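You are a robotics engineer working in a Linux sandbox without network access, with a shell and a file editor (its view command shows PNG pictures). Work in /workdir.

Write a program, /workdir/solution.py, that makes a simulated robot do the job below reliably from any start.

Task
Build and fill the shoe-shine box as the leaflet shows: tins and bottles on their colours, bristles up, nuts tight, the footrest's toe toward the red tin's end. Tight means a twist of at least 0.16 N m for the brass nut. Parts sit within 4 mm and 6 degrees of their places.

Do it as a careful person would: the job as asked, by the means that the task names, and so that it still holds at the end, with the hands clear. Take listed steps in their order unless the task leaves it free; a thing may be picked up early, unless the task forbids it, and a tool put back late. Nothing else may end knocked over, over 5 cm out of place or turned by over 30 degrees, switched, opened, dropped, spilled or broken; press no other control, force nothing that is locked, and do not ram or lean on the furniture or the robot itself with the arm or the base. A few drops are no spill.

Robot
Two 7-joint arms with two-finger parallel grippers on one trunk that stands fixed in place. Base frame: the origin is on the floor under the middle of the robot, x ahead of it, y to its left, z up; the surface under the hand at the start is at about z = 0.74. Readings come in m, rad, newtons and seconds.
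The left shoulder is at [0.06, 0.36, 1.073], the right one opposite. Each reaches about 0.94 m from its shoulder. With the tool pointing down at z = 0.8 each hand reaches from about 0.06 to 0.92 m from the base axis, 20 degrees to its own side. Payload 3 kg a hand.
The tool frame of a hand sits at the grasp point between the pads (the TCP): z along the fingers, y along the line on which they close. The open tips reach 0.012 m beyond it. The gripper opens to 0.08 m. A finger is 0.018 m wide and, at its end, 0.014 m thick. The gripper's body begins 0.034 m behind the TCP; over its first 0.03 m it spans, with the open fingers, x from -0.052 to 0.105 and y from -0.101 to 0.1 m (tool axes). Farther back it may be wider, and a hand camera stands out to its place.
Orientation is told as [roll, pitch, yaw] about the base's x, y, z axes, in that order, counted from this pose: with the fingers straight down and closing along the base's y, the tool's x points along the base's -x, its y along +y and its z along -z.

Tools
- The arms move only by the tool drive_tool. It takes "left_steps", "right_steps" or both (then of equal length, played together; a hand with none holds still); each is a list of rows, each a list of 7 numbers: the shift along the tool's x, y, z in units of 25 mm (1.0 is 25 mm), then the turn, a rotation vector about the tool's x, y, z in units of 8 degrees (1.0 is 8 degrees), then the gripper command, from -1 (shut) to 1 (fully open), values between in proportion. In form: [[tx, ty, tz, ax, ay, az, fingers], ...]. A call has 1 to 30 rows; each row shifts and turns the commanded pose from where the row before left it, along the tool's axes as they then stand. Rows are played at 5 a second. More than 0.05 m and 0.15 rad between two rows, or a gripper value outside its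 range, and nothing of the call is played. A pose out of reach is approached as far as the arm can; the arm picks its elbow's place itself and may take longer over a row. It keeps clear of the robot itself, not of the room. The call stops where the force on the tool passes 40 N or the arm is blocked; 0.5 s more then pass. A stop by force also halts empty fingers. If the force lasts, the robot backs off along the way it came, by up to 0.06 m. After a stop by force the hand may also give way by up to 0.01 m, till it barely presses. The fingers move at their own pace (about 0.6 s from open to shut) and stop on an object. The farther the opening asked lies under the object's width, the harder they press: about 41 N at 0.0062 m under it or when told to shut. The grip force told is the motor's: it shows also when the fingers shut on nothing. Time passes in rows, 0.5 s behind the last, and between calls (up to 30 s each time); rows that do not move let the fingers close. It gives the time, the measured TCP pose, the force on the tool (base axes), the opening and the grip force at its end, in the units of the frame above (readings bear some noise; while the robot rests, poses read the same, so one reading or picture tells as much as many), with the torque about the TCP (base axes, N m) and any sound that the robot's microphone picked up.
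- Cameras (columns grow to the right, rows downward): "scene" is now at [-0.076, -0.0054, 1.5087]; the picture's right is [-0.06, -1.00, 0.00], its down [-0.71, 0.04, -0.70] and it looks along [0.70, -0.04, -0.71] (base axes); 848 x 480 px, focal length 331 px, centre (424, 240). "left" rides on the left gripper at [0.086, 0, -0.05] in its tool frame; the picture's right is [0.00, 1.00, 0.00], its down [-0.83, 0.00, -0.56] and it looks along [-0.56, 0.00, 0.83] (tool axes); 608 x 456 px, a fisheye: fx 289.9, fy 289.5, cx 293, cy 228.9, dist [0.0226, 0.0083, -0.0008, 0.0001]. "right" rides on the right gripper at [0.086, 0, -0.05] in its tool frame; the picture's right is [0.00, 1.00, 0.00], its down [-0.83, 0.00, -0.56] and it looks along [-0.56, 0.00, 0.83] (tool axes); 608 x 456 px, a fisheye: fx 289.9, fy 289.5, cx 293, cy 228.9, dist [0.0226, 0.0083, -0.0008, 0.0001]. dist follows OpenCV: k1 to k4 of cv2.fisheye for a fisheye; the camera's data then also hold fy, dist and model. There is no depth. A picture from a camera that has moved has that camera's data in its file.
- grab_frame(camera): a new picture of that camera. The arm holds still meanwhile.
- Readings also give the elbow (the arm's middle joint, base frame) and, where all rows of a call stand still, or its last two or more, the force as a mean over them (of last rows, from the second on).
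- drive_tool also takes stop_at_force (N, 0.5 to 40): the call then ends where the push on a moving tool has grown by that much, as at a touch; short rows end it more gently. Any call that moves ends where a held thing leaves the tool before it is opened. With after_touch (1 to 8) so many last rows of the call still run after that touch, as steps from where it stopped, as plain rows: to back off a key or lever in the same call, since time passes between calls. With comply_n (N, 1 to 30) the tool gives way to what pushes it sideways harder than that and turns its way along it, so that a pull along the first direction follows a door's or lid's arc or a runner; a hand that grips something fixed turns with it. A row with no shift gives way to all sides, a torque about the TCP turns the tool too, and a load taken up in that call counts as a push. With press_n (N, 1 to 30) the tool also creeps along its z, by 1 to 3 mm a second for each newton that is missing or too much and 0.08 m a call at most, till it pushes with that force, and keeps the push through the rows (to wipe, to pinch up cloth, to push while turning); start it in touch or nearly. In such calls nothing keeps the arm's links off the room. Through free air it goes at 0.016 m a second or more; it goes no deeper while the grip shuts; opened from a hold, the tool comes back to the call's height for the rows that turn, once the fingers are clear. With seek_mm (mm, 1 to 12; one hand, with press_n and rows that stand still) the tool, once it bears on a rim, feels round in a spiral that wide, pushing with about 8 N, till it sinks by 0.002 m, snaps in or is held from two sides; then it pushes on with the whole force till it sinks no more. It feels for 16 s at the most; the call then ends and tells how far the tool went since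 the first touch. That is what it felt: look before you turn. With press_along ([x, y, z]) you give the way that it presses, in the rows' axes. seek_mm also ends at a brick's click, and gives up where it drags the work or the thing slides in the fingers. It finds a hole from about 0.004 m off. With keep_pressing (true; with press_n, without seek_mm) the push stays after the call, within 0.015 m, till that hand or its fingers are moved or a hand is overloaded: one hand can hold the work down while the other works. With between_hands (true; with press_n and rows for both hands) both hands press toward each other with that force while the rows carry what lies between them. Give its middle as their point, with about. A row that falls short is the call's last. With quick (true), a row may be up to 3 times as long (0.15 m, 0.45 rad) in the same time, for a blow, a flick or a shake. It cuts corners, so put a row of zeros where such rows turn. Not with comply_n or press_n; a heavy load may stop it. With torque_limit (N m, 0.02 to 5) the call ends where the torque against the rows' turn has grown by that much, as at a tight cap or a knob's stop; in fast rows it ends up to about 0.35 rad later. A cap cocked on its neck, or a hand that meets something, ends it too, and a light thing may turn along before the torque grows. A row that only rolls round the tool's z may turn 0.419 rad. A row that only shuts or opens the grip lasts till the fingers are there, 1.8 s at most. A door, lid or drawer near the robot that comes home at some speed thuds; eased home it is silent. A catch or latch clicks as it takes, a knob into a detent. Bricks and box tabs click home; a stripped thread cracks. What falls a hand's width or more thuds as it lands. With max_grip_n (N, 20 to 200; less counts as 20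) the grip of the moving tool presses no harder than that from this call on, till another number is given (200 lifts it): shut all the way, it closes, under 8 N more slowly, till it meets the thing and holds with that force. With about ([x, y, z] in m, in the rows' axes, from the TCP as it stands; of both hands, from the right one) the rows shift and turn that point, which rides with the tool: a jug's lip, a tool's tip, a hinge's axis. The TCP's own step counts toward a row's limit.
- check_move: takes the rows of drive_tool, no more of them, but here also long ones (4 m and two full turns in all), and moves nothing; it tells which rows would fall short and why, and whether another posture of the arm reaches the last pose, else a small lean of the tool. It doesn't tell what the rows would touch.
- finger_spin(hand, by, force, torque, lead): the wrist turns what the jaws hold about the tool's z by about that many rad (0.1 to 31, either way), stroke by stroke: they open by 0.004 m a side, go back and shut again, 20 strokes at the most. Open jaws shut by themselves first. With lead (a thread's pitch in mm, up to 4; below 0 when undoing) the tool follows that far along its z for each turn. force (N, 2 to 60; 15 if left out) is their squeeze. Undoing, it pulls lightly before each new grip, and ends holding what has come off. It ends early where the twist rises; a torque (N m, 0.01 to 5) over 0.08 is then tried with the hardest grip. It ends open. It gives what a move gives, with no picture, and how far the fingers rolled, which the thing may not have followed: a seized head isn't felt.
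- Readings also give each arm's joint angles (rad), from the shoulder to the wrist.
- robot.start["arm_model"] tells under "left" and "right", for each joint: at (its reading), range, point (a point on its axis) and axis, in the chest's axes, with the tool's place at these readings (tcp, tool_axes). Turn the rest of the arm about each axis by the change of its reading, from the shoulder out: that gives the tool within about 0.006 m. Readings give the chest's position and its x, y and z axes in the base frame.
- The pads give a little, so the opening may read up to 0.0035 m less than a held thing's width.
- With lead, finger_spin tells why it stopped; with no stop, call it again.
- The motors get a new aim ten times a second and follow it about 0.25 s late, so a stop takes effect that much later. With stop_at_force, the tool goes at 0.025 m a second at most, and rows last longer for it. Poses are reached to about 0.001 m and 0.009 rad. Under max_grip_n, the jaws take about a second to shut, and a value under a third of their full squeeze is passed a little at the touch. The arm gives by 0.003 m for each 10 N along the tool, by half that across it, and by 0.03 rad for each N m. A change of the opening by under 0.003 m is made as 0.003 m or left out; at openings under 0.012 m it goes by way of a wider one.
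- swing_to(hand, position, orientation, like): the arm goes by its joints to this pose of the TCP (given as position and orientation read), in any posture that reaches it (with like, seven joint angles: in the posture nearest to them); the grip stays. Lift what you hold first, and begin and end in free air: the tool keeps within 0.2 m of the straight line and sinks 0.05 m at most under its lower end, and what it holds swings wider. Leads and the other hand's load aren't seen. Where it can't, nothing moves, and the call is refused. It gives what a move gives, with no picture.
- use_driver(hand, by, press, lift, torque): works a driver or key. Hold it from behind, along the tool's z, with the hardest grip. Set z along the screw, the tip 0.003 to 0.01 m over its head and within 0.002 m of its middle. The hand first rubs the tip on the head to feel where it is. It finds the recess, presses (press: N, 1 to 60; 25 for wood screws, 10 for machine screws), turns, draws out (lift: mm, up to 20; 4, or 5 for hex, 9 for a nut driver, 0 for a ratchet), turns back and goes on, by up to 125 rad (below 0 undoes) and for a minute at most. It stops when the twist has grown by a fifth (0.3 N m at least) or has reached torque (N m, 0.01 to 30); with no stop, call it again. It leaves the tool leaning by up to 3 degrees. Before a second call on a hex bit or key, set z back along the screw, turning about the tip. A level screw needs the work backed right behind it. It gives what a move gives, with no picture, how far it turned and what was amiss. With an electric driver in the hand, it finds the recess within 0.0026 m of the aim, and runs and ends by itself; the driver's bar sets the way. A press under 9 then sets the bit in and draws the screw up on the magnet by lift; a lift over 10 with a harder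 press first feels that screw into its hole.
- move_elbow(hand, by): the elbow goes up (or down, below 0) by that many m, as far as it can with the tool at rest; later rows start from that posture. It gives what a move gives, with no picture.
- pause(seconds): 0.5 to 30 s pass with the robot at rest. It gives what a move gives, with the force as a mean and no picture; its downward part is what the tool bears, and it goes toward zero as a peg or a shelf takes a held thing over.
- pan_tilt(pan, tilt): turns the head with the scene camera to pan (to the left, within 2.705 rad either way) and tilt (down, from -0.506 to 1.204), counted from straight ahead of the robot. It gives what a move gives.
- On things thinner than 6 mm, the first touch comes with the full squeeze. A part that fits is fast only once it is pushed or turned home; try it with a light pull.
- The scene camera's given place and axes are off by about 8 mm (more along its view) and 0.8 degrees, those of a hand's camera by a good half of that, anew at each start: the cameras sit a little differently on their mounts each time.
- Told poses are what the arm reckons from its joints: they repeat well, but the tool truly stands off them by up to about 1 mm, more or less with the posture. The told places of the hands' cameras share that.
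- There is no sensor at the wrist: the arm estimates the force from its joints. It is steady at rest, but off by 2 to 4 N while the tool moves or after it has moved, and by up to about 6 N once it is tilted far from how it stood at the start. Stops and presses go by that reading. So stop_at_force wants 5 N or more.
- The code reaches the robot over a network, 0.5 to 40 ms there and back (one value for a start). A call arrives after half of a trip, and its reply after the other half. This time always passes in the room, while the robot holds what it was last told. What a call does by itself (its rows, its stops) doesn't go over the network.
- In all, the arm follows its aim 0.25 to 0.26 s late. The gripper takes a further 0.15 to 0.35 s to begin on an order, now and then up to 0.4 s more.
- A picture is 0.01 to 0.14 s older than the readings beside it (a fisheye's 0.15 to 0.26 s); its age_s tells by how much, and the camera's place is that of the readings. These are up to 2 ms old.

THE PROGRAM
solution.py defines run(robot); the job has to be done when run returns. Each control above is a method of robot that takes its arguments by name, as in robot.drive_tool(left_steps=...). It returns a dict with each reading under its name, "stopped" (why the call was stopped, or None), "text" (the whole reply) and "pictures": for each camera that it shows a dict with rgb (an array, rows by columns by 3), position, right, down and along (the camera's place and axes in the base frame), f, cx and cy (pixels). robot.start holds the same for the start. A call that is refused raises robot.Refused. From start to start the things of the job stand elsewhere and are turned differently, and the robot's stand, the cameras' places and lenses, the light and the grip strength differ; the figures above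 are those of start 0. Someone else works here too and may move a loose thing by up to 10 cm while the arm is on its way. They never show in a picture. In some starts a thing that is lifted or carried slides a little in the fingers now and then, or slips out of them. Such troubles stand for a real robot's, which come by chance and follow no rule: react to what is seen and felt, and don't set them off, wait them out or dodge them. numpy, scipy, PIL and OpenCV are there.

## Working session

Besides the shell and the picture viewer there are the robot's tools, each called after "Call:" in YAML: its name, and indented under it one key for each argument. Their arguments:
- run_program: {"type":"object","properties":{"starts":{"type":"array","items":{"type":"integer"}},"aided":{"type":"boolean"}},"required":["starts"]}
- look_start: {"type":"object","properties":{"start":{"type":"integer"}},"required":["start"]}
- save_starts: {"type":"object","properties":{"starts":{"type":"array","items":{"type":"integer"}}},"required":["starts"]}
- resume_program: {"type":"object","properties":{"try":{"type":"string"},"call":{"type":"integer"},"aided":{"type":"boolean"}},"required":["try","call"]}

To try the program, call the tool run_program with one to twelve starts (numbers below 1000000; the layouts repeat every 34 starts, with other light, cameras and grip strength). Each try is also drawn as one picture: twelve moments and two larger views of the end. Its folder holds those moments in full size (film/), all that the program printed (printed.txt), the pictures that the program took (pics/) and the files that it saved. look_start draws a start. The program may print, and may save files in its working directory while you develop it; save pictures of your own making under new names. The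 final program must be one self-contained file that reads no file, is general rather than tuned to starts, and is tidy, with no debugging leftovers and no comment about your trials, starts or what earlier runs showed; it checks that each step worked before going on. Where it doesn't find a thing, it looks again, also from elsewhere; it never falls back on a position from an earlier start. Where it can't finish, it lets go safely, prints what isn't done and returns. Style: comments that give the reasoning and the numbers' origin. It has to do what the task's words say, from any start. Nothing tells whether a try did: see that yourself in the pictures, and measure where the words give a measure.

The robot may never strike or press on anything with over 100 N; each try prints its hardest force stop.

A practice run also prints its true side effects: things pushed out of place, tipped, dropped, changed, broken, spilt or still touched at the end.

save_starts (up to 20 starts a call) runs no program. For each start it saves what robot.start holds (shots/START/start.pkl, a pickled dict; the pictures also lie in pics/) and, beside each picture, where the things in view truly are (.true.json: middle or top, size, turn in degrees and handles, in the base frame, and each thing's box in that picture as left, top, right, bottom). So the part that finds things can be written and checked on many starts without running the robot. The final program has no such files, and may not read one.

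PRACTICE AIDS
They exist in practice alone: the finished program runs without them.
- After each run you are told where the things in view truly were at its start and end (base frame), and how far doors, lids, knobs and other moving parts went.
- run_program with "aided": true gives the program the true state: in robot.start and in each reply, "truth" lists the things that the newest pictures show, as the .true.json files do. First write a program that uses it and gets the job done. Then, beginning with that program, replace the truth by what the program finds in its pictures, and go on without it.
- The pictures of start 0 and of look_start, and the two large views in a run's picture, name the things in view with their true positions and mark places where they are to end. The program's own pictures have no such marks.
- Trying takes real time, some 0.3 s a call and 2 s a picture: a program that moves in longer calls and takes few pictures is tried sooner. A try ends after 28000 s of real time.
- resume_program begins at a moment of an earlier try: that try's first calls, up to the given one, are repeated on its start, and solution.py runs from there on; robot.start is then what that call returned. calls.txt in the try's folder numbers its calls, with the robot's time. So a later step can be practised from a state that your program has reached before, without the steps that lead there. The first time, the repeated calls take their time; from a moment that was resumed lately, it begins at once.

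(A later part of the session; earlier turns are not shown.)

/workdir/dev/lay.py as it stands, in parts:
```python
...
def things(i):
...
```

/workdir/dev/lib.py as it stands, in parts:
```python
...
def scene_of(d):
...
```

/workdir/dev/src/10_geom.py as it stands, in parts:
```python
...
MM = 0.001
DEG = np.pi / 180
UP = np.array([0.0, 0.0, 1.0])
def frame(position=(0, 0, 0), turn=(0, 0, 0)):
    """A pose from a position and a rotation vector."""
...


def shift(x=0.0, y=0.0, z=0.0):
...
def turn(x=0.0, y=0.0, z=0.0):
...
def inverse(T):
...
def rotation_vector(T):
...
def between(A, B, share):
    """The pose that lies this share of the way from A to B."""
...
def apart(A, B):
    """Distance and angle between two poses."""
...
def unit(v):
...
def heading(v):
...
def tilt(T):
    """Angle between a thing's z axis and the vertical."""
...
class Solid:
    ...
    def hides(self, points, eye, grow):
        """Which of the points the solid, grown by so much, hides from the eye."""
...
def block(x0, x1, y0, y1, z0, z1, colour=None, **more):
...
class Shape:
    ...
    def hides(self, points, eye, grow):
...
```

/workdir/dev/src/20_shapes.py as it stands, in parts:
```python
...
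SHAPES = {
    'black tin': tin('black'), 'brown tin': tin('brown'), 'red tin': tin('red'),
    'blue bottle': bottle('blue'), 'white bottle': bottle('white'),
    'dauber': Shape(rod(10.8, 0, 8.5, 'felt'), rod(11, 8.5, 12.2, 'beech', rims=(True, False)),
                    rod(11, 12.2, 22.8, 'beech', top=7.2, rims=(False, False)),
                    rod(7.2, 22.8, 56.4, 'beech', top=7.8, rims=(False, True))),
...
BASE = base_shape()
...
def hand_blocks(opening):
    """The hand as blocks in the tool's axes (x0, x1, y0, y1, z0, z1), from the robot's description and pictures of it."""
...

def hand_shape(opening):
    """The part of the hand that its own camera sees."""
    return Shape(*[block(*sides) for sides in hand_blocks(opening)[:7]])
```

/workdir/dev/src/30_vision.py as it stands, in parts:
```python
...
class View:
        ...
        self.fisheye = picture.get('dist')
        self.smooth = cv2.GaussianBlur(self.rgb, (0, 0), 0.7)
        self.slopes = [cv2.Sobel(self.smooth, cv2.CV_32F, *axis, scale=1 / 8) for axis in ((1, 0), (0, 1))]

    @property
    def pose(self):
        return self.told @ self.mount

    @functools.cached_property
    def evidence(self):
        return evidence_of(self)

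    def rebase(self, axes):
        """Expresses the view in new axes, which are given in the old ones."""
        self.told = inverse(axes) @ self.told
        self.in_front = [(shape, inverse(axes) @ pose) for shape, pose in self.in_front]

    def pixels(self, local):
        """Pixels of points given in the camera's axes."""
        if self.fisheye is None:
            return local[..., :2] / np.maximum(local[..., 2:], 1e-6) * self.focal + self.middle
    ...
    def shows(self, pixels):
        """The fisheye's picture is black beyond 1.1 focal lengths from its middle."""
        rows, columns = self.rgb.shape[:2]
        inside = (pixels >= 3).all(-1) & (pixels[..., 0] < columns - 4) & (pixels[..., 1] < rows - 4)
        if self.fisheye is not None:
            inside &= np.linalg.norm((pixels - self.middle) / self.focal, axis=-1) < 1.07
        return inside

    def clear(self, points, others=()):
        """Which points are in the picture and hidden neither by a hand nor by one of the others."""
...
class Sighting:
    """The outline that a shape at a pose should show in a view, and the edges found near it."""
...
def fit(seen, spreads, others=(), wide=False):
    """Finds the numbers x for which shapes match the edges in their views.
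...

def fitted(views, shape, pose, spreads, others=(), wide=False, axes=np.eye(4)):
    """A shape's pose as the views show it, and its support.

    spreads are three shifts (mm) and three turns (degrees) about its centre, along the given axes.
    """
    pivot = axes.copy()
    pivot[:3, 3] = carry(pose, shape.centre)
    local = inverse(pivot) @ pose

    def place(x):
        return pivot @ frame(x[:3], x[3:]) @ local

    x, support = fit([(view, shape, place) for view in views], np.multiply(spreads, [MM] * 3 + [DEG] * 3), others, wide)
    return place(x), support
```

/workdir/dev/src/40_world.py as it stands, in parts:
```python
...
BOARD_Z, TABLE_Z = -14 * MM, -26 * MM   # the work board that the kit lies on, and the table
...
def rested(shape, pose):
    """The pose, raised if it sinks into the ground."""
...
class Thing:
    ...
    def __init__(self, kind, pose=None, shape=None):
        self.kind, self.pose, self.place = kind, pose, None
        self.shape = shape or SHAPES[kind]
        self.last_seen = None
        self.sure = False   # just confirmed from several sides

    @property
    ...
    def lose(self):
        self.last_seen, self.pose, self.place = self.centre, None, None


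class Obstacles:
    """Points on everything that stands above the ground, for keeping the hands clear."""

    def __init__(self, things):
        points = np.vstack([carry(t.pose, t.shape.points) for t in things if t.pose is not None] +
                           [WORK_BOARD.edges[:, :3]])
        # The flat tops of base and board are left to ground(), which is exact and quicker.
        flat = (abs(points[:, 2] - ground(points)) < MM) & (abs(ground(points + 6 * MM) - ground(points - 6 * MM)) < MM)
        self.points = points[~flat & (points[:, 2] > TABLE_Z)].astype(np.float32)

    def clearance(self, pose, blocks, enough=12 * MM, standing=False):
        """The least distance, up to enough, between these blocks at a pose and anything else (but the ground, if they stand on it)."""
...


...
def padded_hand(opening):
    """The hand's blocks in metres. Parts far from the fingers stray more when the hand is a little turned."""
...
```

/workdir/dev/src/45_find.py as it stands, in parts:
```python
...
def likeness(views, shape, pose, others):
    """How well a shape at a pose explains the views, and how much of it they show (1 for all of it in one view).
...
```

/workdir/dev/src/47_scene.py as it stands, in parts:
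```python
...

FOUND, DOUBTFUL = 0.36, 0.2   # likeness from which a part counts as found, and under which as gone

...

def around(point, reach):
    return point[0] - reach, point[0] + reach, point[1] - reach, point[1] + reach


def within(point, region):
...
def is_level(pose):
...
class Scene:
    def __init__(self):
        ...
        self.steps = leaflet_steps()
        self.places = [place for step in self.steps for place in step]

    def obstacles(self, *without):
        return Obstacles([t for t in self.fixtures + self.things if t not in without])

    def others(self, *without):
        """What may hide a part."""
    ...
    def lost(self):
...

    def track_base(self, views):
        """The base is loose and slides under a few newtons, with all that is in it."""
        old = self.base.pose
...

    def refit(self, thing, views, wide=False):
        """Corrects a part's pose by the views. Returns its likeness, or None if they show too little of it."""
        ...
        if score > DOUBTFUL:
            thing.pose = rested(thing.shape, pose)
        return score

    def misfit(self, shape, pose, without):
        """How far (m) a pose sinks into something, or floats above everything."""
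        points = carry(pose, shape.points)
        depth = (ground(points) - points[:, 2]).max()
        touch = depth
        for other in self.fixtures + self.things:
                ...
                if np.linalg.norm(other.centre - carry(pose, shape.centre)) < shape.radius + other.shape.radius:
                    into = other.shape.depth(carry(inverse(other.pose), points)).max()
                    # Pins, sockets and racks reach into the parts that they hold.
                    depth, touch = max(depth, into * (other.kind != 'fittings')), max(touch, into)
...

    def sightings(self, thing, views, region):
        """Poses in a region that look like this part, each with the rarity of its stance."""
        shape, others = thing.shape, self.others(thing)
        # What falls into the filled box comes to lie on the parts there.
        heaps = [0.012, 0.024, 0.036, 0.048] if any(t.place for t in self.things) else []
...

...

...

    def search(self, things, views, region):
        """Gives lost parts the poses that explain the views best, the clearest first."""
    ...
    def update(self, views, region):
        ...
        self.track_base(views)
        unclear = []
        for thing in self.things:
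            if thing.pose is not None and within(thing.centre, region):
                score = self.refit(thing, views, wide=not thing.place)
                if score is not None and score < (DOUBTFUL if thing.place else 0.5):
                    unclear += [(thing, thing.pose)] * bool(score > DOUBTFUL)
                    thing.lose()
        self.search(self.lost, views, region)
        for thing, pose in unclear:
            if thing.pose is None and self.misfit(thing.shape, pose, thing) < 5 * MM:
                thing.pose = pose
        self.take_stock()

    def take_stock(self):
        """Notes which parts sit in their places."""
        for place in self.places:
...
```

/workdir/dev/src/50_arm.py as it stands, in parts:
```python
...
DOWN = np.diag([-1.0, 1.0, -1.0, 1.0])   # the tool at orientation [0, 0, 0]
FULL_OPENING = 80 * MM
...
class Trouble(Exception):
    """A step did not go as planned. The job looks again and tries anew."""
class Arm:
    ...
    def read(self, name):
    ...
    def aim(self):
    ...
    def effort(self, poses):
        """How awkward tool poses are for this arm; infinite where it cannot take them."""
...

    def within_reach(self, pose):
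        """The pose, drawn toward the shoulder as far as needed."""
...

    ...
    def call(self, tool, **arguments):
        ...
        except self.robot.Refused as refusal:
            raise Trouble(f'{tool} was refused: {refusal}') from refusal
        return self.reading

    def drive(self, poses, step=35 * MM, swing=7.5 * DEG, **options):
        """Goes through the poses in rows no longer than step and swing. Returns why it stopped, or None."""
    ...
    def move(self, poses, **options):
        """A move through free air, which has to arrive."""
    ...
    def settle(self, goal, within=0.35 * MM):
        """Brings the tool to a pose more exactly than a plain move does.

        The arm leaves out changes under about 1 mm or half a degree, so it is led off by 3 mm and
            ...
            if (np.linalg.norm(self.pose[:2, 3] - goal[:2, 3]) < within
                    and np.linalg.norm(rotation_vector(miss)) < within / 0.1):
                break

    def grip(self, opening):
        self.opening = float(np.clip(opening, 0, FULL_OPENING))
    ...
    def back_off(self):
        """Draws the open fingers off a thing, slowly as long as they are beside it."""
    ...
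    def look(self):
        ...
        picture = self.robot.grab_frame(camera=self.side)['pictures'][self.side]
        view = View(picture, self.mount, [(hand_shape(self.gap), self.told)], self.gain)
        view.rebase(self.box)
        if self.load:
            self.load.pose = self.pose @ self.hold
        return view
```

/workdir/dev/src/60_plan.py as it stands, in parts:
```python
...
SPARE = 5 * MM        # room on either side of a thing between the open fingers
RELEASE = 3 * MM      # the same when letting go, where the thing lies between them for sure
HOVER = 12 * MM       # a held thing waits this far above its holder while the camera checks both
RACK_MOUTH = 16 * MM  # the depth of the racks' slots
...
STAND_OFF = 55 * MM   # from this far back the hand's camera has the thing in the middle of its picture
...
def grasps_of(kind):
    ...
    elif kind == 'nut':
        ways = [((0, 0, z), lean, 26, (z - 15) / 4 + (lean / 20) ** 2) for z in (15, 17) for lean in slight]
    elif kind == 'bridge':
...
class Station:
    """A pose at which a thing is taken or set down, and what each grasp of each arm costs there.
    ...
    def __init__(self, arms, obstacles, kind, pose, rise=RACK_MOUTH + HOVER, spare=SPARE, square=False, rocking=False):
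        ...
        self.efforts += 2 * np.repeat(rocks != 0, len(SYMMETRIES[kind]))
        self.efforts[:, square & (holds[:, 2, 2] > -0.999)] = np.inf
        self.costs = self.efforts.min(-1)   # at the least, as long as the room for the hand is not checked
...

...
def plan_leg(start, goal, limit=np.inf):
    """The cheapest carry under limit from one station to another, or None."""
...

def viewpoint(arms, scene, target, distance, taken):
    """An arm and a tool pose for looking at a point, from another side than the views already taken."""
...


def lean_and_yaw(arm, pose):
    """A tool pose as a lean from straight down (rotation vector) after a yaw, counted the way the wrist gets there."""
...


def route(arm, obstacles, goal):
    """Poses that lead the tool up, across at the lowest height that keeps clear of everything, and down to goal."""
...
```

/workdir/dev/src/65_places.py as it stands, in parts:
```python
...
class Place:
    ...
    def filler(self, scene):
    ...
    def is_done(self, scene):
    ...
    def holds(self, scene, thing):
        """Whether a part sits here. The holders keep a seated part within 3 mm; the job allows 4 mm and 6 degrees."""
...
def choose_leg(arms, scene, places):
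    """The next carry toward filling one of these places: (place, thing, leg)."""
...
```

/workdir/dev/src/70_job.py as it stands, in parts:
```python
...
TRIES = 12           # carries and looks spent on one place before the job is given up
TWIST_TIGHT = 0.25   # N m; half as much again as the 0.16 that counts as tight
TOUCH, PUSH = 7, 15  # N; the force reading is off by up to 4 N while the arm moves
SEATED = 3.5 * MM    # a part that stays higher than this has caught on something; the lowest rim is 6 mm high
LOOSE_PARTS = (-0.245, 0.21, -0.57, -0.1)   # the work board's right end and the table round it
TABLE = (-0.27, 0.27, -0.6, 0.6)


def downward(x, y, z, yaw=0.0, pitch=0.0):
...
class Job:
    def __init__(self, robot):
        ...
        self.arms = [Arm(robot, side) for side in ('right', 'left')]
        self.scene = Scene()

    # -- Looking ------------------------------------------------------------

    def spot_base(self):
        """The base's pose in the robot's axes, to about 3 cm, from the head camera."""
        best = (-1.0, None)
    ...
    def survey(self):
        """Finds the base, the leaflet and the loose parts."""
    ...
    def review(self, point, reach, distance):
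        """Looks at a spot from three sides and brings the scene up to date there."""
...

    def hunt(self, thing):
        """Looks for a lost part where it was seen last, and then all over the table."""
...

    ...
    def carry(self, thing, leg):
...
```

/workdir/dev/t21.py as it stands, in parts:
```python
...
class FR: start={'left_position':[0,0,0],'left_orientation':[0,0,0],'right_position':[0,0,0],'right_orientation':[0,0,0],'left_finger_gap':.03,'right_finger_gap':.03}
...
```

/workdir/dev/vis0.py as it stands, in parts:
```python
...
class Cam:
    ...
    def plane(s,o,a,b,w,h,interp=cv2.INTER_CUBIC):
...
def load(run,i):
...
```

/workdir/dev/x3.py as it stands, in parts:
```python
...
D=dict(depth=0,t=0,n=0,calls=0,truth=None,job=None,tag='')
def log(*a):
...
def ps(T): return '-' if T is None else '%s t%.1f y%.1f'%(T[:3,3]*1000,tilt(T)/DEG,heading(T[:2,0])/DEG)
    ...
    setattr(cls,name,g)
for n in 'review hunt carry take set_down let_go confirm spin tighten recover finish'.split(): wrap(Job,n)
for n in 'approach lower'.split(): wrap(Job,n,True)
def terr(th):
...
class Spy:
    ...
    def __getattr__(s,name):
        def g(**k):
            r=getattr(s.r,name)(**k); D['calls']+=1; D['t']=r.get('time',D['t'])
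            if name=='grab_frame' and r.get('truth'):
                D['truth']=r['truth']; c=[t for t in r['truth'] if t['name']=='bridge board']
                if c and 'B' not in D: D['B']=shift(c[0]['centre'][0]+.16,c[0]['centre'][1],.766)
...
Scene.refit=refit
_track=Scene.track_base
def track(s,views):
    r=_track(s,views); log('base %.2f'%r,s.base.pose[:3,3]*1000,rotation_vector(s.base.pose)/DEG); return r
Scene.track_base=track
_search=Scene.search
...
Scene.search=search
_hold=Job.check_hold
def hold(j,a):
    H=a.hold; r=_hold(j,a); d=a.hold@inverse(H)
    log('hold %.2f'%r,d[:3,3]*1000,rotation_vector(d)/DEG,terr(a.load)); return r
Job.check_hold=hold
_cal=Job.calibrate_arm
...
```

```bash
cd /workdir/dev; cp -r src src_013; python3 - <<'EOF'
import re
def sub(f,a,b,n=1):
    s=open(f).read(); assert s.count(a)>=1,(f,a); open(f,'w').write(s.replace(a,b) if n==0 else s.replace(a,b,n))
f='src/30_vision.py'
s=open(f).read(); i=s.index('def fitted(')
s=s[:i]+'''def fitted(views, shape, pose, spreads, others=(), wide=False, pivot=None):
    """A shape's pose as the views show it, and its support.

    spreads are three shifts (mm) and three turns (degrees) in the axes of pivot, or about the shape's centre.
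    A seventh lets the first view misjudge the distance by that many mm: from close by, a rounded rim
    makes a part look a few percent smaller than its shape.
    """
    centre = carry(pose, shape.centre)
    pivot = frame(centre) if pivot is None else pivot
    local, sight = inverse(pivot) @ pose, unit(centre - views[0].pose[:3, 3])

    def place(x):
        return pivot @ frame(x[:3], x[3:6]) @ local

    seen = [(view, shape, place) for view in views]
    if len(spreads) > 6:
        seen[0] = (views[0], shape, lambda x: frame(sight * x[6]) @ place(x))
    x, support = fit(seen, np.multiply(spreads, ([MM] * 3 + [DEG] * 3 + [MM])[:len(spreads)]), others, wide)
    return place(x), support


def tracked(views, shape, guesses, usual, rare, others, pivot=None):
    """Like fitted, for a shape that as a rule stays within usual of the first guess, but now and then strays farther.

    A far pose has to put five more measurements on edges than the near one; chance gives up to three.
    """
    near = fitted(views, shape, guesses[0], usual, others, False, pivot)

    def gain(found):
        measurements = sum(Sighting(view, shape, found[0], others, 3).weights.sum() for view in views) / 4
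        return 5 if found is near else (found[1] - near[1]) * measurements

    return max([near] + [fitted(views, shape, guess, rare, others, True, pivot) for guess in guesses], key=gain)
'''
open(f,'w').write(s)

f='src/20_shapes.py'
s=open(f).read(); i=s.index('def hand_shape(')
s=s[:i]+'''@functools.cache
def hand_shape(millimetres, whole=False):
    """The hand at an opening: all of it, or the part that its own camera sees."""
    return Shape(*[block(*sides) for sides in hand_blocks(millimetres * MM)[:None if whole else 7]])
'''
open(f,'w').write(s)

f='src/40_world.py'
sub(f,'''        self.sure = False   # just confirmed from several sides
''','''        self.clear = True   # it looked as it should when it was found
        self.sure = False   # confirmed from close by and from several sides
''')
sub(f,'''        self.last_seen, self.pose, self.place = self.centre, None, None
''','''        self.last_seen, self.pose, self.place, self.sure = self.centre, None, None, False
''')
sub(f,'''    """Points on everything that stands above the ground, for keeping the hands clear."""

    def __init__(self, things):
''','''    """Points on everything that stands above the ground, and the tool poses at which something went wrong before."""

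    def __init__(self, things, failures):
        self.failures = failures
''')

f='src/47_scene.py'
sub(f,"FOUND, DOUBTFUL = 0.36, 0.2   # likeness from which a part counts as found, and under which as gone",
"""# Likeness from which a part counts as plainly seen and as found, and under which it is in doubt and gone.
CLEAR, FOUND, DOUBTFUL, GONE = 0.5, 0.36, 0.2, 0.08""")
sub(f,'''        self.places = [place for step in self.steps for place in step]
''','''        self.places = [place for step in self.steps for place in step]
        self.failures = []
''')
sub(f,"if t not in without])\n\n    def others","if t not in without], self.failures)\n\n    def others")
s=open(f).read(); i=s.index('    def track_base('); j=s.index('    def refit(')
s=s[:i]+'''    def base_in(self, views):
        """The base's pose as the views show it, or None. It is loose and slides under a few newtons."""
        old = self.base.pose
        level = frame(old[:3, 3] * (1, 1, 0), (0, 0, heading(old[:, 0])))
        pose, support = tracked(views, BASE, [level], (1, 1, 0.7, 0.12, 0.12, 0.2), (4, 4, 0.7, 0.12, 0.12, 1), self.others(self.base))
        return pose if support > 0.2 else None

    def track_base(self, views):
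        """Moves the base, with all that is in it, to where the views show it. Returns whether they do."""
        pose = self.base_in(views)
        if pose is not None:
            for thing in self.things:
                if thing.place:
                    thing.pose = pose @ inverse(self.base.pose) @ thing.pose
            self.base.pose = pose
        return pose is not None

    def fit_held(self, thing, tool, views):
        """Corrects the pose of a thing between the pads, by the hand's own view and, if there is one, one from the side.

        It can only slide and swing in the plane of the pads, the tool's x-z plane.
        """
        others, swings = self.others(thing), (0, 7, -7, 15, -15, 25, -25) if len(views) > 1 else (0,)
        guesses = [tool @ turn(y=swing * DEG) @ inverse(tool) @ thing.pose for swing in swings]
        rough, _ = tracked(views[-1:], thing.shape, guesses, (1, 0.3, 1, 0.2, 0.7, 0.2), (6, 0.3, 6, 0.2, 4, 0.2), others, tool)
        thing.pose, support = fitted(views, thing.shape, rough, (1, 0.4, 1, 0.4, 0.7, 0.6, 3), others, False, tool)
        return support

'''+s[j:]
open(f,'w').write(s)
sub(f,'''        points = carry(pose, shape.points)
        depth =''','''        points = carry(pose, shape.points)
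        inner = carry(pose, shape.skin[:, :3] - 1.5 * MM * shape.skin[:, 3:])
        depth =''')
sub(f,'''                    into = other.shape.depth(carry(inverse(other.pose), points)).max()
''','''                    back = inverse(other.pose)
                    # Two like parts at one pose only touch with their skins, so the room that they share counts too.
                    into = max(other.shape.depth(carry(back, points)).max(),
                               50 * MM * np.mean(other.shape.depth(carry(back, inner)) > 0) - 5 * MM)
''')
sub(f,'''                thing.pose = rested(thing.shape, pose)

    def update(''','''                thing.pose, thing.clear = rested(thing.shape, pose), score > CLEAR

    def update(''')
s=open(f).read(); i=s.index('        unclear = []'); j=s.index('        self.search(self.lost, views, region)')
s=s[:i]+'''        unclear = []
        for thing in self.things:
            if thing.pose is None or not within(thing.centre, region):
                continue
            if thing.place and thing.sure:
                # It was felt and seen to sit. Glare and its neighbours may hide it, so only plain absence counts.
                score, shown = likeness(views, thing.shape, thing.pose, self.others(thing))
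                if score < GONE and shown > 1.2:
                    thing.lose()
                continue
            score = self.refit(thing, views, wide=not thing.place)
            if score is not None and score < (DOUBTFUL if thing.place else CLEAR):
                unclear += [(thing, thing.pose)] * bool(score > DOUBTFUL)
                thing.lose()
'''+s[j:]
open(f,'w').write(s)
sub(f,'''        shape, others = thing.shape, self.others(thing)
        # What falls''','''        shape, others = thing.shape, self.others(thing)
        # What falls''')

f='src/50_arm.py'
sub(f,'''    def within_reach(self, pose):''','''    def balls(self, poses):
        """For tool poses, the middles of BALLS. The elbow is taken to stand over the middle between shoulder and wrist."""
        tcp, z = poses[..., :3, 3], poses[..., :3, 2]
        wrist = tcp - 0.207 * z
        forearm = (self.shoulder - wrist) / 2 + 0.2 * UP
        return np.stack([tcp - 0.01 * z, tcp - 0.08 * z] + [wrist + share * forearm for share in np.linspace(0, 1, 5)], -2)

    def room(self, poses, other, other_poses):
        """For each tool pose, the least distance to the other arm at any of its poses."""
        gaps = np.linalg.norm(self.balls(poses)[:, None, :, None] - other.balls(other_poses)[:, None], axis=-1)
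        return (gaps - BALLS - BALLS[:, None]).min((1, 2, 3))

    def within_reach(self, pose):''')
sub(f,'''from its middle

''','''from its middle
BALLS = np.array([0.07, 0.115, 0.09, 0.1, 0.11, 0.12, 0.13])   # radii round the fingers, the hand at any twist, the forearm

''')
sub(f,'''from refusal
        return self.reading''','''from refusal
        if self.load:
            self.load.pose = self.pose @ self.hold
        return self.reading''')
sub(f,'''[(hand_shape(self.gap), self.told)], self.gain)
        view.rebase(self.box)
        if self.load:
            self.load.pose = self.pose @ self.hold
''','''[(hand_shape(round(self.gap / MM)), self.told)], self.gain)
        view.rebase(self.box)
''')

f='src/60_plan.py'
sub(f,"ways = [((0, 0, z), lean, 26, (z - 15) / 4 + (lean / 20) ** 2) for z in (15, 17) for lean in slight]",
"ways = [((0, 0, z), lean, 26, (z - 15) / 4 + min((lean / 20) ** 2, 2)) for z in (15, 17, 19) for lean in range(-55, 56, 5)]")
sub(f,'''        self.efforts[:, square &''','''        for failed in obstacles.failures:
            # What has gone wrong once is tried from another side: 15 mm or 30 degrees make a difference.
            change = (tools - failed)[..., :3, :] / (0.7, 0.7, 0.7, 15 * MM)
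            self.efforts += 3 * np.exp(-np.sum(change ** 2, (-1, -2)))
        self.efforts[:, square &''')
s=open(f).read(); i=s.index('def viewpoint('); j=s.index('def lean_and_yaw(')
k=s[j:]
s=s[:i]+k+'''

ATTITUDES = np.array([turn(z=side * DEG) @ turn(y=lean * DEG) @ turn(z=yaw * DEG) @ DOWN for lean in (0, 15, 30, 45)
                      for side in range(0, 360 if lean else 1, 30) for yaw in range(0, 360, 30)])


def looking_at(target, distance, gaze):
    """Tool poses from which the hand's camera has a point at this distance and this angle from the tool's axis, and its places."""
    poses, sight = ATTITUDES.copy(), np.array([-np.sin(gaze), 0, np.cos(gaze)])
    poses[:, :3, 3] = target - poses[:, :3, :3] @ (np.array([86, 0, -50]) * MM + distance * sight)
    return poses, target - distance * poses[:, :3, :3] @ sight


def viewpoint(arms, scene, target, distance, taken):
    """An arm and a tool pose for looking at a point, from another side than the views already taken."""
    # The camera looks 34 degrees off the tool's axis, and the fingers fill its picture from 50 degrees on.
    poses, eyes = looking_at(target, distance, 20 * DEG)
    costs = 4 * (1 - (eyes[:, 2] - target[2]) / distance) + sum(
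        4 * np.exp(-np.sum((eyes - view.pose[:3, 3]) ** 2, 1) / (0.5 * distance) ** 2) for view in taken)
    options = [(cost, arm, k) for rank, arm in enumerate(arms) for k, cost in enumerate(costs + arm.effort(poses) + rank)]
    obstacles, hand = scene.obstacles(), padded_hand(FULL_OPENING)
    for cost, arm, k in sorted(options, key=lambda option: option[0]):
        if np.isfinite(cost) and obstacles.clearance(poses[k], hand, 20 * MM) >= 20 * MM:
            return arm, poses[k]
    return None, None


def side_route(helper, arm, scene):
    """The way to a pose from which the helper's camera sees the thing in the other hand from the side, or None."""
    thing, obstacles = arm.load, scene.obstacles()
    target, normal = thing.centre, arm.aim[:3, 1]
    poses, eyes = map(np.concatenate, zip(*[looking_at(target, distance, 32 * DEG) for distance in (0.28, 0.33, 0.39, 0.46)]))
    # The other hand is to go down, draw back and go home while the helper stands there.
    busy = np.array([shift(z=-60 * MM) @ arm.aim, arm.aim @ shift(z=-60 * MM)] + [
        between(arm.aim, arm.park, share) for share in (0, 0.25, 0.5)])
    # A view is worth the more the nearer it is, and the more squarely it shows the plane of the pads.
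    worths = 8 * (0.3 + abs(unit(eyes - target) @ normal)) * 0.3 / np.linalg.norm(eyes - target, axis=1)
    efforts = np.where(helper.room(poses, arm, busy) > 0, helper.effort(poses), np.inf)
    points = carry(thing.pose, thing.shape.points[::len(thing.shape.points) // 60 + 1])
    hiding = scene.others(thing) + [(hand_shape(round(arm.gap / MM), True), arm.aim)]
    best, way = 0, None
    for k in np.argsort(efforts - worths)[:60]:
        if efforts[k] - worths[k] >= best:
            break
        hidden = [shape.hides(carry(inverse(pose), points), carry(inverse(pose), eyes[k]), 0) for shape, pose in hiding]
        cost = efforts[k] - worths[k] * (1 - np.any(hidden, 0).mean())
        if cost < best and obstacles.clearance(poses[k], padded_hand(FULL_OPENING), 20 * MM) >= 20 * MM:
            found = route(helper, obstacles, poses[k])
            if helper.room(np.array(found), arm, arm.aim[None]).min() > 0:
                best, way = cost, found
    return way
'''
open(f,'w').write(s)
EOF
sed -i 's/hand_shape(d\[.gap.\])/hand_shape(round(d["gap"]*1000))/' lib.py; sed -n 1,40p t21.py
```

```text
from lib import *
from lay import things
class FR: start={'left_position':[0,0,0],'left_orientation':[0,0,0],'right_position':[0,0,0],'right_orientation':[0,0,0],'left_finger_gap':.03,'right_finger_gap':.03}
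def world(i):
    tr=things(i); c=[t for t in tr if t['name']=='bridge board'][0]['centre']; B=shift(c[0]+.16,c[1],.767)
    A=[Arm(FR,s) for s in ('right','left')]
    for a in A: a.box=B
    sc=Scene(); sc.leaflet.pose=shift(.165,0.03,-.026)
    f=glob.glob(f'/workdir/dev/s_*start{i}.pkl')
    if f:
        P,sc.leaflet.pose=pickle.load(open(f[0],'rb'))
        for t,(k,T) in zip(sc.things,P): t.pose=rested(t.shape,T)
        return A,sc,B
    for t in tr:
        k=NAMES[t['name']]; c=carry(inverse(B),t['centre'])+(0,0,.001)
        if any(w.kind==k and w.pose is not None and np.linalg.norm(w.centre-c)<.006 for w in sc.things): continue
        w=[w for w in sc.things if w.kind==k and w.pose is None][0]
        R=turn(z=t['yaw']*DEG)
        if t['tilt']>80: R=turn(y=t['tilt']*DEG) if c[0]>.1 else turn(x=t['tilt']*DEG)
        w.pose=frame(c)@R@frame(-w.shape.centre)
        if t['tilt']>80: sc.leaflet.pose=shift(.18,0.08,-.026)
    return A,sc,B
if __name__=='__main__':
  for i in map(int,sys.argv[1:]):
    A,sc,B=world(i); t=time.time(); out=[]; worst=0
    for step in leaflet_steps():
        while P:=[p for p in step if not p.filler(sc)]:
            t1=time.time(); place,th,L=choose_leg(A,sc,P); worst=max(worst,time.time()-t1)
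            if not L or len(out)>12: out.append(f'{place.kind}: NONE!!!'); th=[w for w in sc.things if w.kind==place.kind and not w.place][0]; th.pose=place.goal(sc); th.place=place; continue
            g=L.grasp.pose
            if L.cost>3.5 or not L.place or tilt(th.pose)>.2: out.append(f"{th.kind}:{L.arm.side[0]} {L.cost:.1f} t{tilt(th.pose)/DEG:.0f} g{(g[:3,3]*1000).round().astype(int).tolist()} l{np.arccos(-g[2,2])/DEG:.0f}"+('' if L.place else f' via{(L.goal[:2,3]*1000).round()} t{tilt(L.goal)/DEG:.0f}'))
            a=L.arm; a.told_aim=a.box@shift(z=.03)@L.start@g; a.load,a.hold,a.opening=th,inverse(g),0
            route(a,sc.obstacles(th),shift(z=(place.mouth if L.place else RACK_MOUTH)+HOVER)@L.goal@g)
            th.pose=L.goal; th.place=L.place
    print(i,B[:2,3],'%.0fs max %.0f'%(time.time()-t,worst),' | '.join(out),flush=True)
```

```bash
cd /workdir/dev; python3 - <<'EOF'
def sub(f,a,b,n=1):
    s=open(f).read(); assert s.count(a)>=1,(f,a); open(f,'w').write(s.replace(a,b) if n==0 else s.replace(a,b,n))
f='src/70_job.py'
sub(f,"SEATED = 3.5 * MM    # a part","SEATED = 4.5 * MM    # a part")
sub(f,"LOOSE_PARTS =","""# Offsets along and across a part (mm) for its attempts at a holder; the boards' play is 0.5 to 1 mm each way.
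ATTEMPTS = ((0, 0), (0, 0), (0, 0.6), (0, -0.6), (1, 0), (-1, 0))
LOOSE_PARTS =""")
sub(f,"TABLE = (-0.27, 0.27, -0.6, 0.6)\n","")
sub(f,'''        self.scene = Scene()

''','''        self.scene = Scene()

    def other(self, arm):
        return self.arms[arm is self.arms[0]]

''')
s=open(f).read(); i=s.index('    def hunt(')
s=s[:i]+'''    def hunt(self, thing, distance):
        """Looks for a lost part where it was seen last, and then all over the table."""
        spots = [np.array([x, y, BOARD_Z]) for x in (-0.13, 0.13) for y in np.arange(-0.48, 0.5, 0.24)]
        if thing.last_seen is not None:
            last = thing.last_seen * (1, 1, 0)
            spots = [last] + sorted(spots, key=lambda spot: np.linalg.norm(spot - last))
        for spot in spots:
            if thing.pose is None:
                self.review(spot, 0.145, distance)

    def looks(self, arm):
        """The hand's own view and, if the other hand is watching, that one's too."""
        scene, helper, views = self.scene, self.other(arm), [arm.look()]
        base_seen = scene.track_base(views)
        if not helper.is_parked:
            view = helper.look()
            view.in_front.append((hand_shape(round(arm.gap / MM), True), arm.pose))
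            if not base_seen:
                scene.track_base([view])
            elif (base := scene.base_in([view])) is not None:
                # The two arms disagree by about a millimetre. The base, which both see, takes that out.
                view.rebase(base @ inverse(scene.base.pose))
            views.append(view)
        return views

    # -- Carrying -----------------------------------------------------------

    def park(self, arm):
        if not arm.is_parked:
            arm.move(route(arm, self.scene.obstacles(), arm.park))

    def go(self, arm, goal):
        """Takes a hand to a pose through free air, after the other one has made room."""
        self.park(self.other(arm))
        arm.move(route(arm, self.scene.obstacles(arm.load), goal), step=25 * MM if arm.load else 35 * MM)

    def watch(self, arm):
        """Has the other hand look on, since a hand's own camera cannot tell how far along its line of sight a thing has slid."""
        helper = self.other(arm)
        helper.opening = FULL_OPENING
        if way := side_route(helper, arm, self.scene):
            helper.move(way)

    def approach(self, thing, leg):
        """Brings the open hand before a thing and looks. Returns the tool's pose for the grasp, or None if the plan no longer fits."""
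        arm, scene = leg.arm, self.scene
        grasp = inverse(thing.pose) @ leg.start @ leg.grasp.pose
        planned = thing.pose @ grasp
        arm.opening = min(leg.grasp.width + 2 * SPARE, FULL_OPENING)
        self.go(arm, arm.within_reach(planned @ shift(z=-STAND_OFF)))
        view = arm.look()
        neighbours = [t for t in scene.things if t is not thing and t.pose is not None and not t.place and not t.sure
                      and np.linalg.norm(t.centre - planned[:3, 3]) < 0.13]
        for other, least in [(thing, DOUBTFUL if thing.sure else FOUND)] + [(t, GONE) for t in neighbours]:
            score = scene.refit(other, [view], wide=other is thing)
            if score is not None and score < least:
                other.sure = False
                self.review(other.centre, 0.125, 0.21)
                return None
        tool = thing.pose @ grasp
        room = scene.obstacles(thing).clearance(tool, padded_hand(arm.opening))
        return tool if room > -1 * MM and apart(tool, planned)[0] < 6 * MM else None

    def take(self, thing, leg, tool):
        arm, grasp = leg.arm, leg.grasp

        def check(as_planned, otherwise):
            if not as_planned:
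                self.scene.failures.append(tool)
                arm.load = None
                thing.lose()
                raise Trouble(otherwise)

        arm.settle(tool @ shift(z=-35 * MM), 0.8 * MM)
        arm.drive([tool], step=4 * MM, stop_at_force=TOUCH + 1)
        check(apart(arm.pose, tool)[0] < 3.5 * MM, f'the fingers met something on their way to the {thing.kind}')
        arm.grip(0)
        # The pads give by up to 3.5 mm.
        check(-4 * MM < arm.gap - grasp.width < 2.5 * MM, f'the fingers shut to {arm.gap / MM:.1f} mm on the {thing.kind}')
        # The pads centre and square the thing; only what lies along them stays as the hand found it.
        off = inverse(arm.pose) @ tool
        arm.load, arm.hold = thing, frame(off[:3, 3] * (1, 0, 1), rotation_vector(off) * (0, 1, 0)) @ inverse(grasp.pose)
        thing.place, thing.sure = None, False
        # No part weighs as much as PUSH, so one that pulls harder is caught on something.
        stopped = arm.drive([shift(z=30 * MM) @ arm.aim], step=5 * MM, stop_at_force=PUSH)
        check(not stopped, f'the {thing.kind} did not come up with the hand')

    def check_hold(self, arm):
        """Looks at the thing in the fingers, which may have slid, and at what it is to be set on."""
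        views, scene, thing = self.looks(arm), self.scene, arm.load
        if arm.gap < 2 * MM:
            raise Trouble(f'the {thing.kind} has slipped out')
        for other in scene.things:
            if other.place and other.kind in ('end board', 'bridge') and thing.kind in ('bridge', 'nut', 'footrest'):
                scene.refit(other, views)
        scene.fit_held(thing, arm.pose, views)
        arm.hold = inverse(arm.pose) @ thing.pose

    def lower(self, arm, goal, mouth, feel):
        """Lowers the held thing from over its holder's mouth. Returns how far above its seat it stays."""
        thing, tool = arm.load, goal @ inverse(arm.hold)

        def height():
            return arm.pose[2, 3] - tool[2, 3]

        if self.scene.obstacles(thing).clearance(tool, padded_hand(arm.gap)) < -3 * MM:
            raise Trouble(f'the {thing.kind} has slid so that the hand has no room')
        if not arm.settle(shift(z=mouth + 5 * MM) @ tool):
            raise Trouble(f'the hand does not get to where the {thing.kind} goes')
        if is_long(thing.kind):
            # Caught at one end, a long part swings in the fingers before any force shows. The cameras see that.
            arm.drive([shift(z=mouth - 7 * MM) @ tool], step=2 * MM, stop_at_force=TOUCH)
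            expected = thing.pose
            self.check_hold(arm)
            if height() > mouth - 3 * MM or carry(thing.pose - expected, thing.shape.corners)[:, 2].max() > 4 * MM:
                return mouth
        arm.drive([shift(z=-3 * MM) @ tool], step=2 * MM, stop_at_force=TOUCH)
        if feel and height() > mouth - 3 * MM:
            arm.drive([arm.aim] * 5, press_n=10, seek_mm=3, press_along=[float(v) for v in -arm.pose[2, :3]])
            arm.told_aim = arm.told
        if SEATED < height() < mouth - 2 * MM and thing.kind != 'nut':
            arm.drive([shift(z=-height() - 4 * MM) @ arm.aim], step=2 * MM, stop_at_force=PUSH)
        return height()

    def set_down(self, arm, pose, place=None):
        """Sets the held thing down at a pose, or into the place that this stands for, with a new look each time it catches."""
        scene, thing = self.scene, arm.load
        mouth = place.mouth if place else RACK_MOUTH
        on_stud = place is not None and thing.kind == 'nut'
        like = inverse(place.goal(scene)) @ pose if place else None

        def goal():
            return place.goal(scene) @ like if place else pose

        for attempt, (along, across) in enumerate(ATTEMPTS):
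            over = shift(z=mouth + HOVER) @ goal() @ inverse(arm.hold)
            if attempt:
                arm.move([shift(z=over[2, 3] - arm.aim[2, 3]) @ arm.aim, over], step=8 * MM)
            else:
                self.go(arm, over)
                self.watch(arm)
            self.check_hold(arm)
            height = self.lower(arm, goal() @ shift(along * MM, across * MM), mouth, feel=bool(place) and (attempt > 0 or on_stud))
            # A nut comes to rest where its thread begins, half way down the stud's free end.
            if height < (mouth - 4 * MM if on_stud else SEATED):
                return
        raise Trouble(f'the {thing.kind} does not go down')

    def let_go(self, arm, width):
        thing, arm.load = arm.load, None
        thing.pose = rested(thing.shape, thing.pose)
        # Under 12 mm the fingers would first open wider of their own accord.
        arm.grip(max(width + 2 * RELEASE, 12.5 * MM))
        arm.back_off()

    def carry(self, thing, leg):
        tool = self.approach(thing, leg)
        if tool is None:
            return
        arm, origin = leg.arm, tool @ inverse(leg.grasp.pose)
        self.take(thing, leg, tool)
        try:
            self.set_down(arm, leg.goal, leg.place)
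        except Trouble:
            if self.still_holds(arm):
                self.scene.failures.append(leg.goal @ leg.grasp.pose)
                arm.move([shift(z=15 * MM) @ arm.aim], step=8 * MM)
                self.set_down(arm, origin)
                self.let_go(arm, leg.grasp.width)
                self.confirm(arm, thing)
            raise
        thing.place = leg.place
        if thing.kind == 'nut' and leg.place:
            arm.load = None
            self.spin(arm, thing, leg.grasp)
        else:
            self.let_go(arm, leg.grasp.width)
        self.confirm(arm, thing)

    def still_holds(self, arm):
        arm.call('pause', seconds=1)
        if arm.load and arm.gap < 2 * MM:
            arm.load.lose()
            arm.load = None
        return arm.load is not None

    def confirm(self, arm, thing):
        """Looks at a thing that the hand has just left."""
        score = self.scene.refit(thing, self.looks(arm))
        # A placed part was felt to sit, and may show poorly for its glare and its neighbours.
        if (score is not None and score < (DOUBTFUL if thing.place else FOUND)) or (thing.place and not thing.place.holds(self.scene, thing)):
            self.review(thing.centre, 0.1, 0.21)
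        elif thing.place:
            thing.sure = True

    # -- The nuts -----------------------------------------------------------

    def spin(self, arm, nut, grasp):
        """Runs a nut down its stud, with the fingers round it, until it bears and stands a tight nut's twist."""
        place, middle = nut.place, arm.pose[:2, 3]
        lowest = place.goal(self.scene)[2, 3] + grasp.pose[2, 3]
        for _ in range(8):
            # The thread has a pitch of 1 mm.
            reply = arm.call('finger_spin', hand=arm.side, by=31, lead=1, torque=TWIST_TIGHT, force=20)
            arm.told_aim, arm.opening = arm.told, arm.gap
            twisted = 'torque asked' in (reply['stopped'] or '')
            # Fingers that rub may end a call too. A tight nut ends it at once, with the hand down at the thread's end.
            place.tight = twisted and reply['fingers rolled'] < 1 and arm.pose[2, 3] < lowest + SEATED
            if place.tight or (reply['stopped'] and not twisted):
                break
            # The hand wanders by a millimetre as it turns.
            arm.settle(downward(*middle, max(arm.pose[2, 3], lowest), heading((arm.pose @ DOWN)[:2, 0])), 0.5 * MM)
        if place.tight:
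            nut.pose = place.goal(self.scene)
        arm.back_off()

    def tighten(self, place):
        """Takes hold of a nut that is on its stud already."""
        nut = place.filler(self.scene)
        station = Station(self.arms, self.scene.obstacles(nut), 'nut', nut.pose, square=True)
        leg = plan_leg(station, station)
        if not leg:
            raise Trouble('no hand reaches the nut')
        tool = self.approach(nut, leg)
        if tool is not None:
            leg.arm.settle(tool @ shift(z=-20 * MM))
            leg.arm.move([tool], step=4 * MM, stop_at_force=TOUCH)
            self.spin(leg.arm, nut, leg.grasp)
            self.confirm(leg.arm, nut)

    # -- The whole ----------------------------------------------------------

    def advance(self, places):
        """Does the next thing that brings one of these places nearer to being done."""
        scene = self.scene
        if scene.lost:
            thing = scene.lost[0]
            self.hunt(thing, 0.22 if places[0].tries >= TRIES / 2 else 0.27)
            # A search of the whole table is worth making only twice.
            places[0].tries += 1 if thing.pose is not None else TRIES / 2 + 1
            return
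        if places[0].filler(scene):
            places[0].tries += 1
            return self.tighten(places[0])
        place, thing, leg = choose_leg(self.arms, scene, places)
        place.tries += 1
        if not leg:
            parts = [t for t in scene.things if t.kind == place.kind and not t.place]
            place.tries += 2
            self.review(parts[int(place.tries) % len(parts)].centre, 0.125, 0.21)
        elif not (thing.sure or (thing.clear and is_level(thing.pose))):
            # One picture does not tell how a thing leans.
            self.review(thing.centre, 0.07, 0.19)
        else:
            self.carry(thing, leg)

    def recover(self):
        """Frees the hands after trouble. What one still holds is lowered onto whatever is under it."""
        for arm in self.arms:
            if not arm.is_parked:
                if self.still_holds(arm):
                    arm.drive([shift(z=-0.3) @ arm.aim], step=5 * MM, stop_at_force=TOUCH)
                    thing = arm.load
                    self.let_go(arm, arm.gap)
                    thing.lose()
                else:
                    arm.grip(max(arm.opening, arm.gap + 2 * RELEASE))
                    arm.back_off()

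    def undone(self):
        """The places of the first step that is not done."""
        steps = ([place for place in step if not place.is_done(self.scene)] for step in self.scene.steps)
        return next((places for places in steps if places), [])

    def build(self):
        """Works through the leaflet, and looks the box over when all is done."""
        looked_over = False
        while (places := self.undone()) or not looked_over:
            if any(place.tries > TRIES for place in places):
                return
            try:
                looked_over = not places
                if places:
                    self.advance(places)
                else:
                    self.review(carry(self.scene.base.pose, UP * 60 * MM), 0.16, 0.3)
            except Trouble as trouble:
                print(f'Trying again: {trouble}.')
                self.recover()


def run(robot):
    job = Job(robot)
    try:
        job.survey()
        job.build()
        for arm in job.arms:
            job.park(arm)
    except Trouble as trouble:
        print(f'Stopped: {trouble}.')
    left = [place.kind for place in job.scene.places if not place.is_done(job.scene)]
    print('Not done: ' + ', '.join(left) + '.' if left else 'The box is built and filled.')
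'''
open(f,'w').write(s)
f='src/47_scene.py'
sub(f,'''def around(''','''def is_long(kind):
    return SHAPES[kind].radius > 60 * MM


def around(''')
f='src/50_arm.py'
sub(f,'''        """Brings the tool to a pose more exactly than a plain move does.
''','''        """Brings the tool to a pose more exactly than a plain move does. Returns whether it got near.
''')
sub(f,'''< within / 0.1):
                break
''','''< within / 0.1):
                break
        return apart(self.pose, goal)[0] < 3 * MM
''')
f='x3.py'
sub(f,"'review hunt carry take set_down let_go confirm spin tighten recover finish'","'review hunt carry set_down spin tighten recover'")
sub(f,"for n in 'approach lower'.split()","for n in 'lower'.split()")
sub(f,"""    r=_track(s,views); log('base %.2f'%r,s.base.pose[:3,3]*1000,rotation_vector(s.base.pose)/DEG); return r
Scene.track_base=track""","""    r=_track(s,views); log('base',*(['-'] if r is None else [r[:3,3]*1000,rotation_vector(r)/DEG*10])); return r
Scene.base_in=track""")
sub(f,"_track=Scene.track_base","_track=Scene.base_in")
sub(f,"""_hold=Job.check_hold
def hold(j,a):
    H=a.hold; r=_hold(j,a); d=a.hold@inverse(H)
    log('hold %.2f'%r,d[:3,3]*1000,rotation_vector(d)/DEG,terr(a.load)); return r
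Job.check_hold=hold""","""_hold=Scene.fit_held
def hold(s,th,tool,views):
    P=th.pose; e=terr(th); r=_hold(s,th,tool,views); d=inverse(tool)@th.pose@inverse(P)@tool
    log('hold',th.kind,'%d %.2f'%(len(views),r),d[:3,3]*1000,rotation_vector(d)/DEG,'before',e.split('T')[0],'after',terr(th)); return r
Scene.fit_held=hold
_side=side_route
def side_route(h,a,sc):
    t0=time.time(); w=_side(h,a,sc); log('side','%.1fs'%(time.time()-t0),w and ps(w[-1])); return w""")
sub(f,"""            if name=='grab_frame' and r.get('truth'):
                D['truth']=r['truth'];""","""            if name=='grab_frame' and r.get('truth'):
                D['truth']=r['truth'];""")
EOF
./build.sh x3.py; export OMP_NUM_THREADS=1 OPENBLAS_NUM_THREADS=1
cat > t28.py <<'EOF'
from lib import *
from t21 import FR
np.set_printoptions(suppress=True,precision=0,linewidth=200)
for run in sys.argv[1:]:
  for f in sorted(glob.glob(f'/workdir/runs/{run}/v_*.pkl')):
    d=pickle.load(open(f,'rb'))
    if d['load'] is None: continue
    sc=scene_of(d); A=[Arm(FR,s) for s in ('right','left')]
    for a in A: a.box=d['box']; a.told_aim=a.box@a.park
    side=[l.split()[4] for l in open(f'/workdir/runs/{run}/log.txt') if ' look %d '%int(f[-7:-4]) in l][0]
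    a,h=A if side=='right' else A[::-1]
    a.told_aim=a.box@d['tool']; a.load=sc.things[d['load']]; a.hold=d['hold']; t=time.time()
    w=side_route(h,a,sc)
    if w is None: print(f[-7:-4],a.load.kind,side,'NONE'); continue
    eye=carry(w[-1],(.086,0,-.05)); v=eye-a.load.centre
    print(f[-7:-4],a.load.kind,side,a.load.centre*1000,'eye',v*1000,'d%.2f n%.2f el%.0f'%(np.linalg.norm(v),abs(unit(v)@a.aim[:3,1]),np.arcsin(unit(v)[2])/DEG),'lean %.0f'%(180-tilt(w[-1])/DEG),'%.1fs'%(time.time()-t))
EOF
python3 t28.py 013_start22 > /tmp/o1 & python3 t28.py 013_start1 > /tmp/o2; wait; cat /tmp/o1 /tmp/o2
```

```text
2112 /workdir/solution.py
014 red tin right [-37. -73.  30.] eye [-308.   77.   91.] d0.33 n0.96 el16 lean 45 0.2s
017 brown tin right [-38.   0.  31.] eye [-136.  236.   63.] d0.28 n0.94 el13 lean 45 0.1s
023 black tin right [-36.  73.  30.] eye [  0. 380.  88.] d0.39 n0.91 el13 lean 45 0.2s
026 brush right [ 36. -66.  35.] eye [-236.  136.   63.] d0.28 n0.84 el13 lean 45 0.1s
029 dauber right [41. -1. 48.] eye [-136.  236.   63.] d0.28 n0.91 el13 lean 45 0.1s
032 blue bottle right [40. 42. 57.] eye [-136.  236.   63.] d0.28 n0.96 el13 lean 45 0.1s
038 white bottle right [-175. -205.   52.] eye [-136.  236.   63.] d0.28 n0.94 el13 lean 45 0.1s
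041 white bottle left [41. 84. 56.] eye [-278. -161.   74.] d0.33 n0.97 el13 lean 45 0.1s
044 divider left [ 1.  0. 45.] eye [-308.  -77.   91.] d0.33 n0.93 el16 lean 45 0.0s
047 side board right [77.  1. 73.] eye [-214.  124.  131.] d0.28 n0.77 el28 lean 30 0.1s
050 side board left [-76.   0.  74.] eye [-261.  -65.   77.] d0.28 n0.93 el16 lean 45 0.0s
053 end board left [   0. -127.  124.] eye [  -0. -273.   63.] d0.28 n0.97 el13 lean 45 0.0s
056 end board left [  0. 128. 123.] eye [  -0. -273.   63.] d0.28 n0.98 el13 lean 45 0.0s
059 bridge left [ -0.   1. 158.] eye [-236. -136.   63.] d0.28 n0.84 el13 lean 45 0.0s
063 nut right [   1. -128.  158.] eye [-77. 308.  91.] d0.33 n0.67 el16 lean 45 0.2s
064 nut right [   0. -127.  158.] eye [-77. 308.  91.] d0.33 n0.66 el16 lean 45 0.2s
080 nut right [-175. -190.   21.] eye [-65. 261.  77.] d0.28 n0.67 el16 lean 45 0.2s
083 nut left [ -5. 129. 158.] eye [ -87. -271.  167.] d0.33 n0.65 el30 lean 30 0.2s
084 nut left [  0. 128. 158.] eye [  -0. -291.  155.] d0.33 n0.44 el28 lean 30 0.2s
087 footrest right [ -1.  -3. 159.] eye [-236.  136.   63.] d0.28 n0.84 el13 lean 45 0.0s
014 red tin right [-38. -73.  31.] eye [-308.   77.   91.] d0.33 n0.96 el16 lean 45 0.2s
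017 brown tin right [-35.   0.  29.] eye [-308.   77.   91.] d0.33 n0.96 el16 lean 45 0.1s
023 black tin right [-36.  73.  31.] eye [-305.   87.   91.] d0.33 n0.94 el16 lean 45 0.1s
026 brush right [ 38. -66.  35.] eye [-278.  161.   74.] d0.33 n0.85 el13 lean 45 0.1s
029 dauber right [41. -0. 46.] eye [-161.  278.   74.] d0.33 n0.80 el13 lean 45 0.1s
032 blue bottle right [41. 43. 57.] eye [-278.  161.   74.] d0.33 n0.91 el13 lean 45 0.1s
035 white bottle left [41. 88. 56.] eye [-278. -161.   74.] d0.33 n0.84 el13 lean 45 0.1s
038 divider left [ 1. -1. 44.] eye [-308.  -77.   91.] d0.33 n0.93 el16 lean 45 0.0s
039 divider left [ 0.  1. 42.] eye [-308.  -77.   91.] d0.33 n0.93 el16 lean 45 0.0s
042 side board right [76.  1. 73.] eye [-236.  136.   63.] d0.28 n0.84 el13 lean 45 0.0s
045 side board left [-77.   1.  75.] eye [-261.  -65.   77.] d0.28 n0.93 el16 lean 45 0.0s
048 end board left [   1. -128.  122.] eye [  -0. -273.   63.] d0.28 n0.97 el13 lean 45 0.0s
051 end board left [ -1. 128. 122.] eye [  -0. -273.   63.] d0.28 n0.97 el13 lean 45 0.0s
054 bridge left [  0.  -0. 157.] eye [-308.  -77.   91.] d0.33 n0.93 el16 lean 45 0.0s
057 nut right [   0. -128.  157.] eye [-146.  252.  155.] d0.33 n0.63 el28 lean 30 0.1s
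064 nut right [ -0. 128. 160.] eye [-220.  228.   91.] d0.33 n0.67 el16 lean 45 0.1s
065 nut right [ -0. 129. 157.] eye [-220.  228.   91.] d0.33 n0.67 el16 lean 45 0.1s
068 footrest right [ -1.  -2. 158.] eye [-308.   77.   91.] d0.33 n0.93 el16 lean 45 0.0s
```

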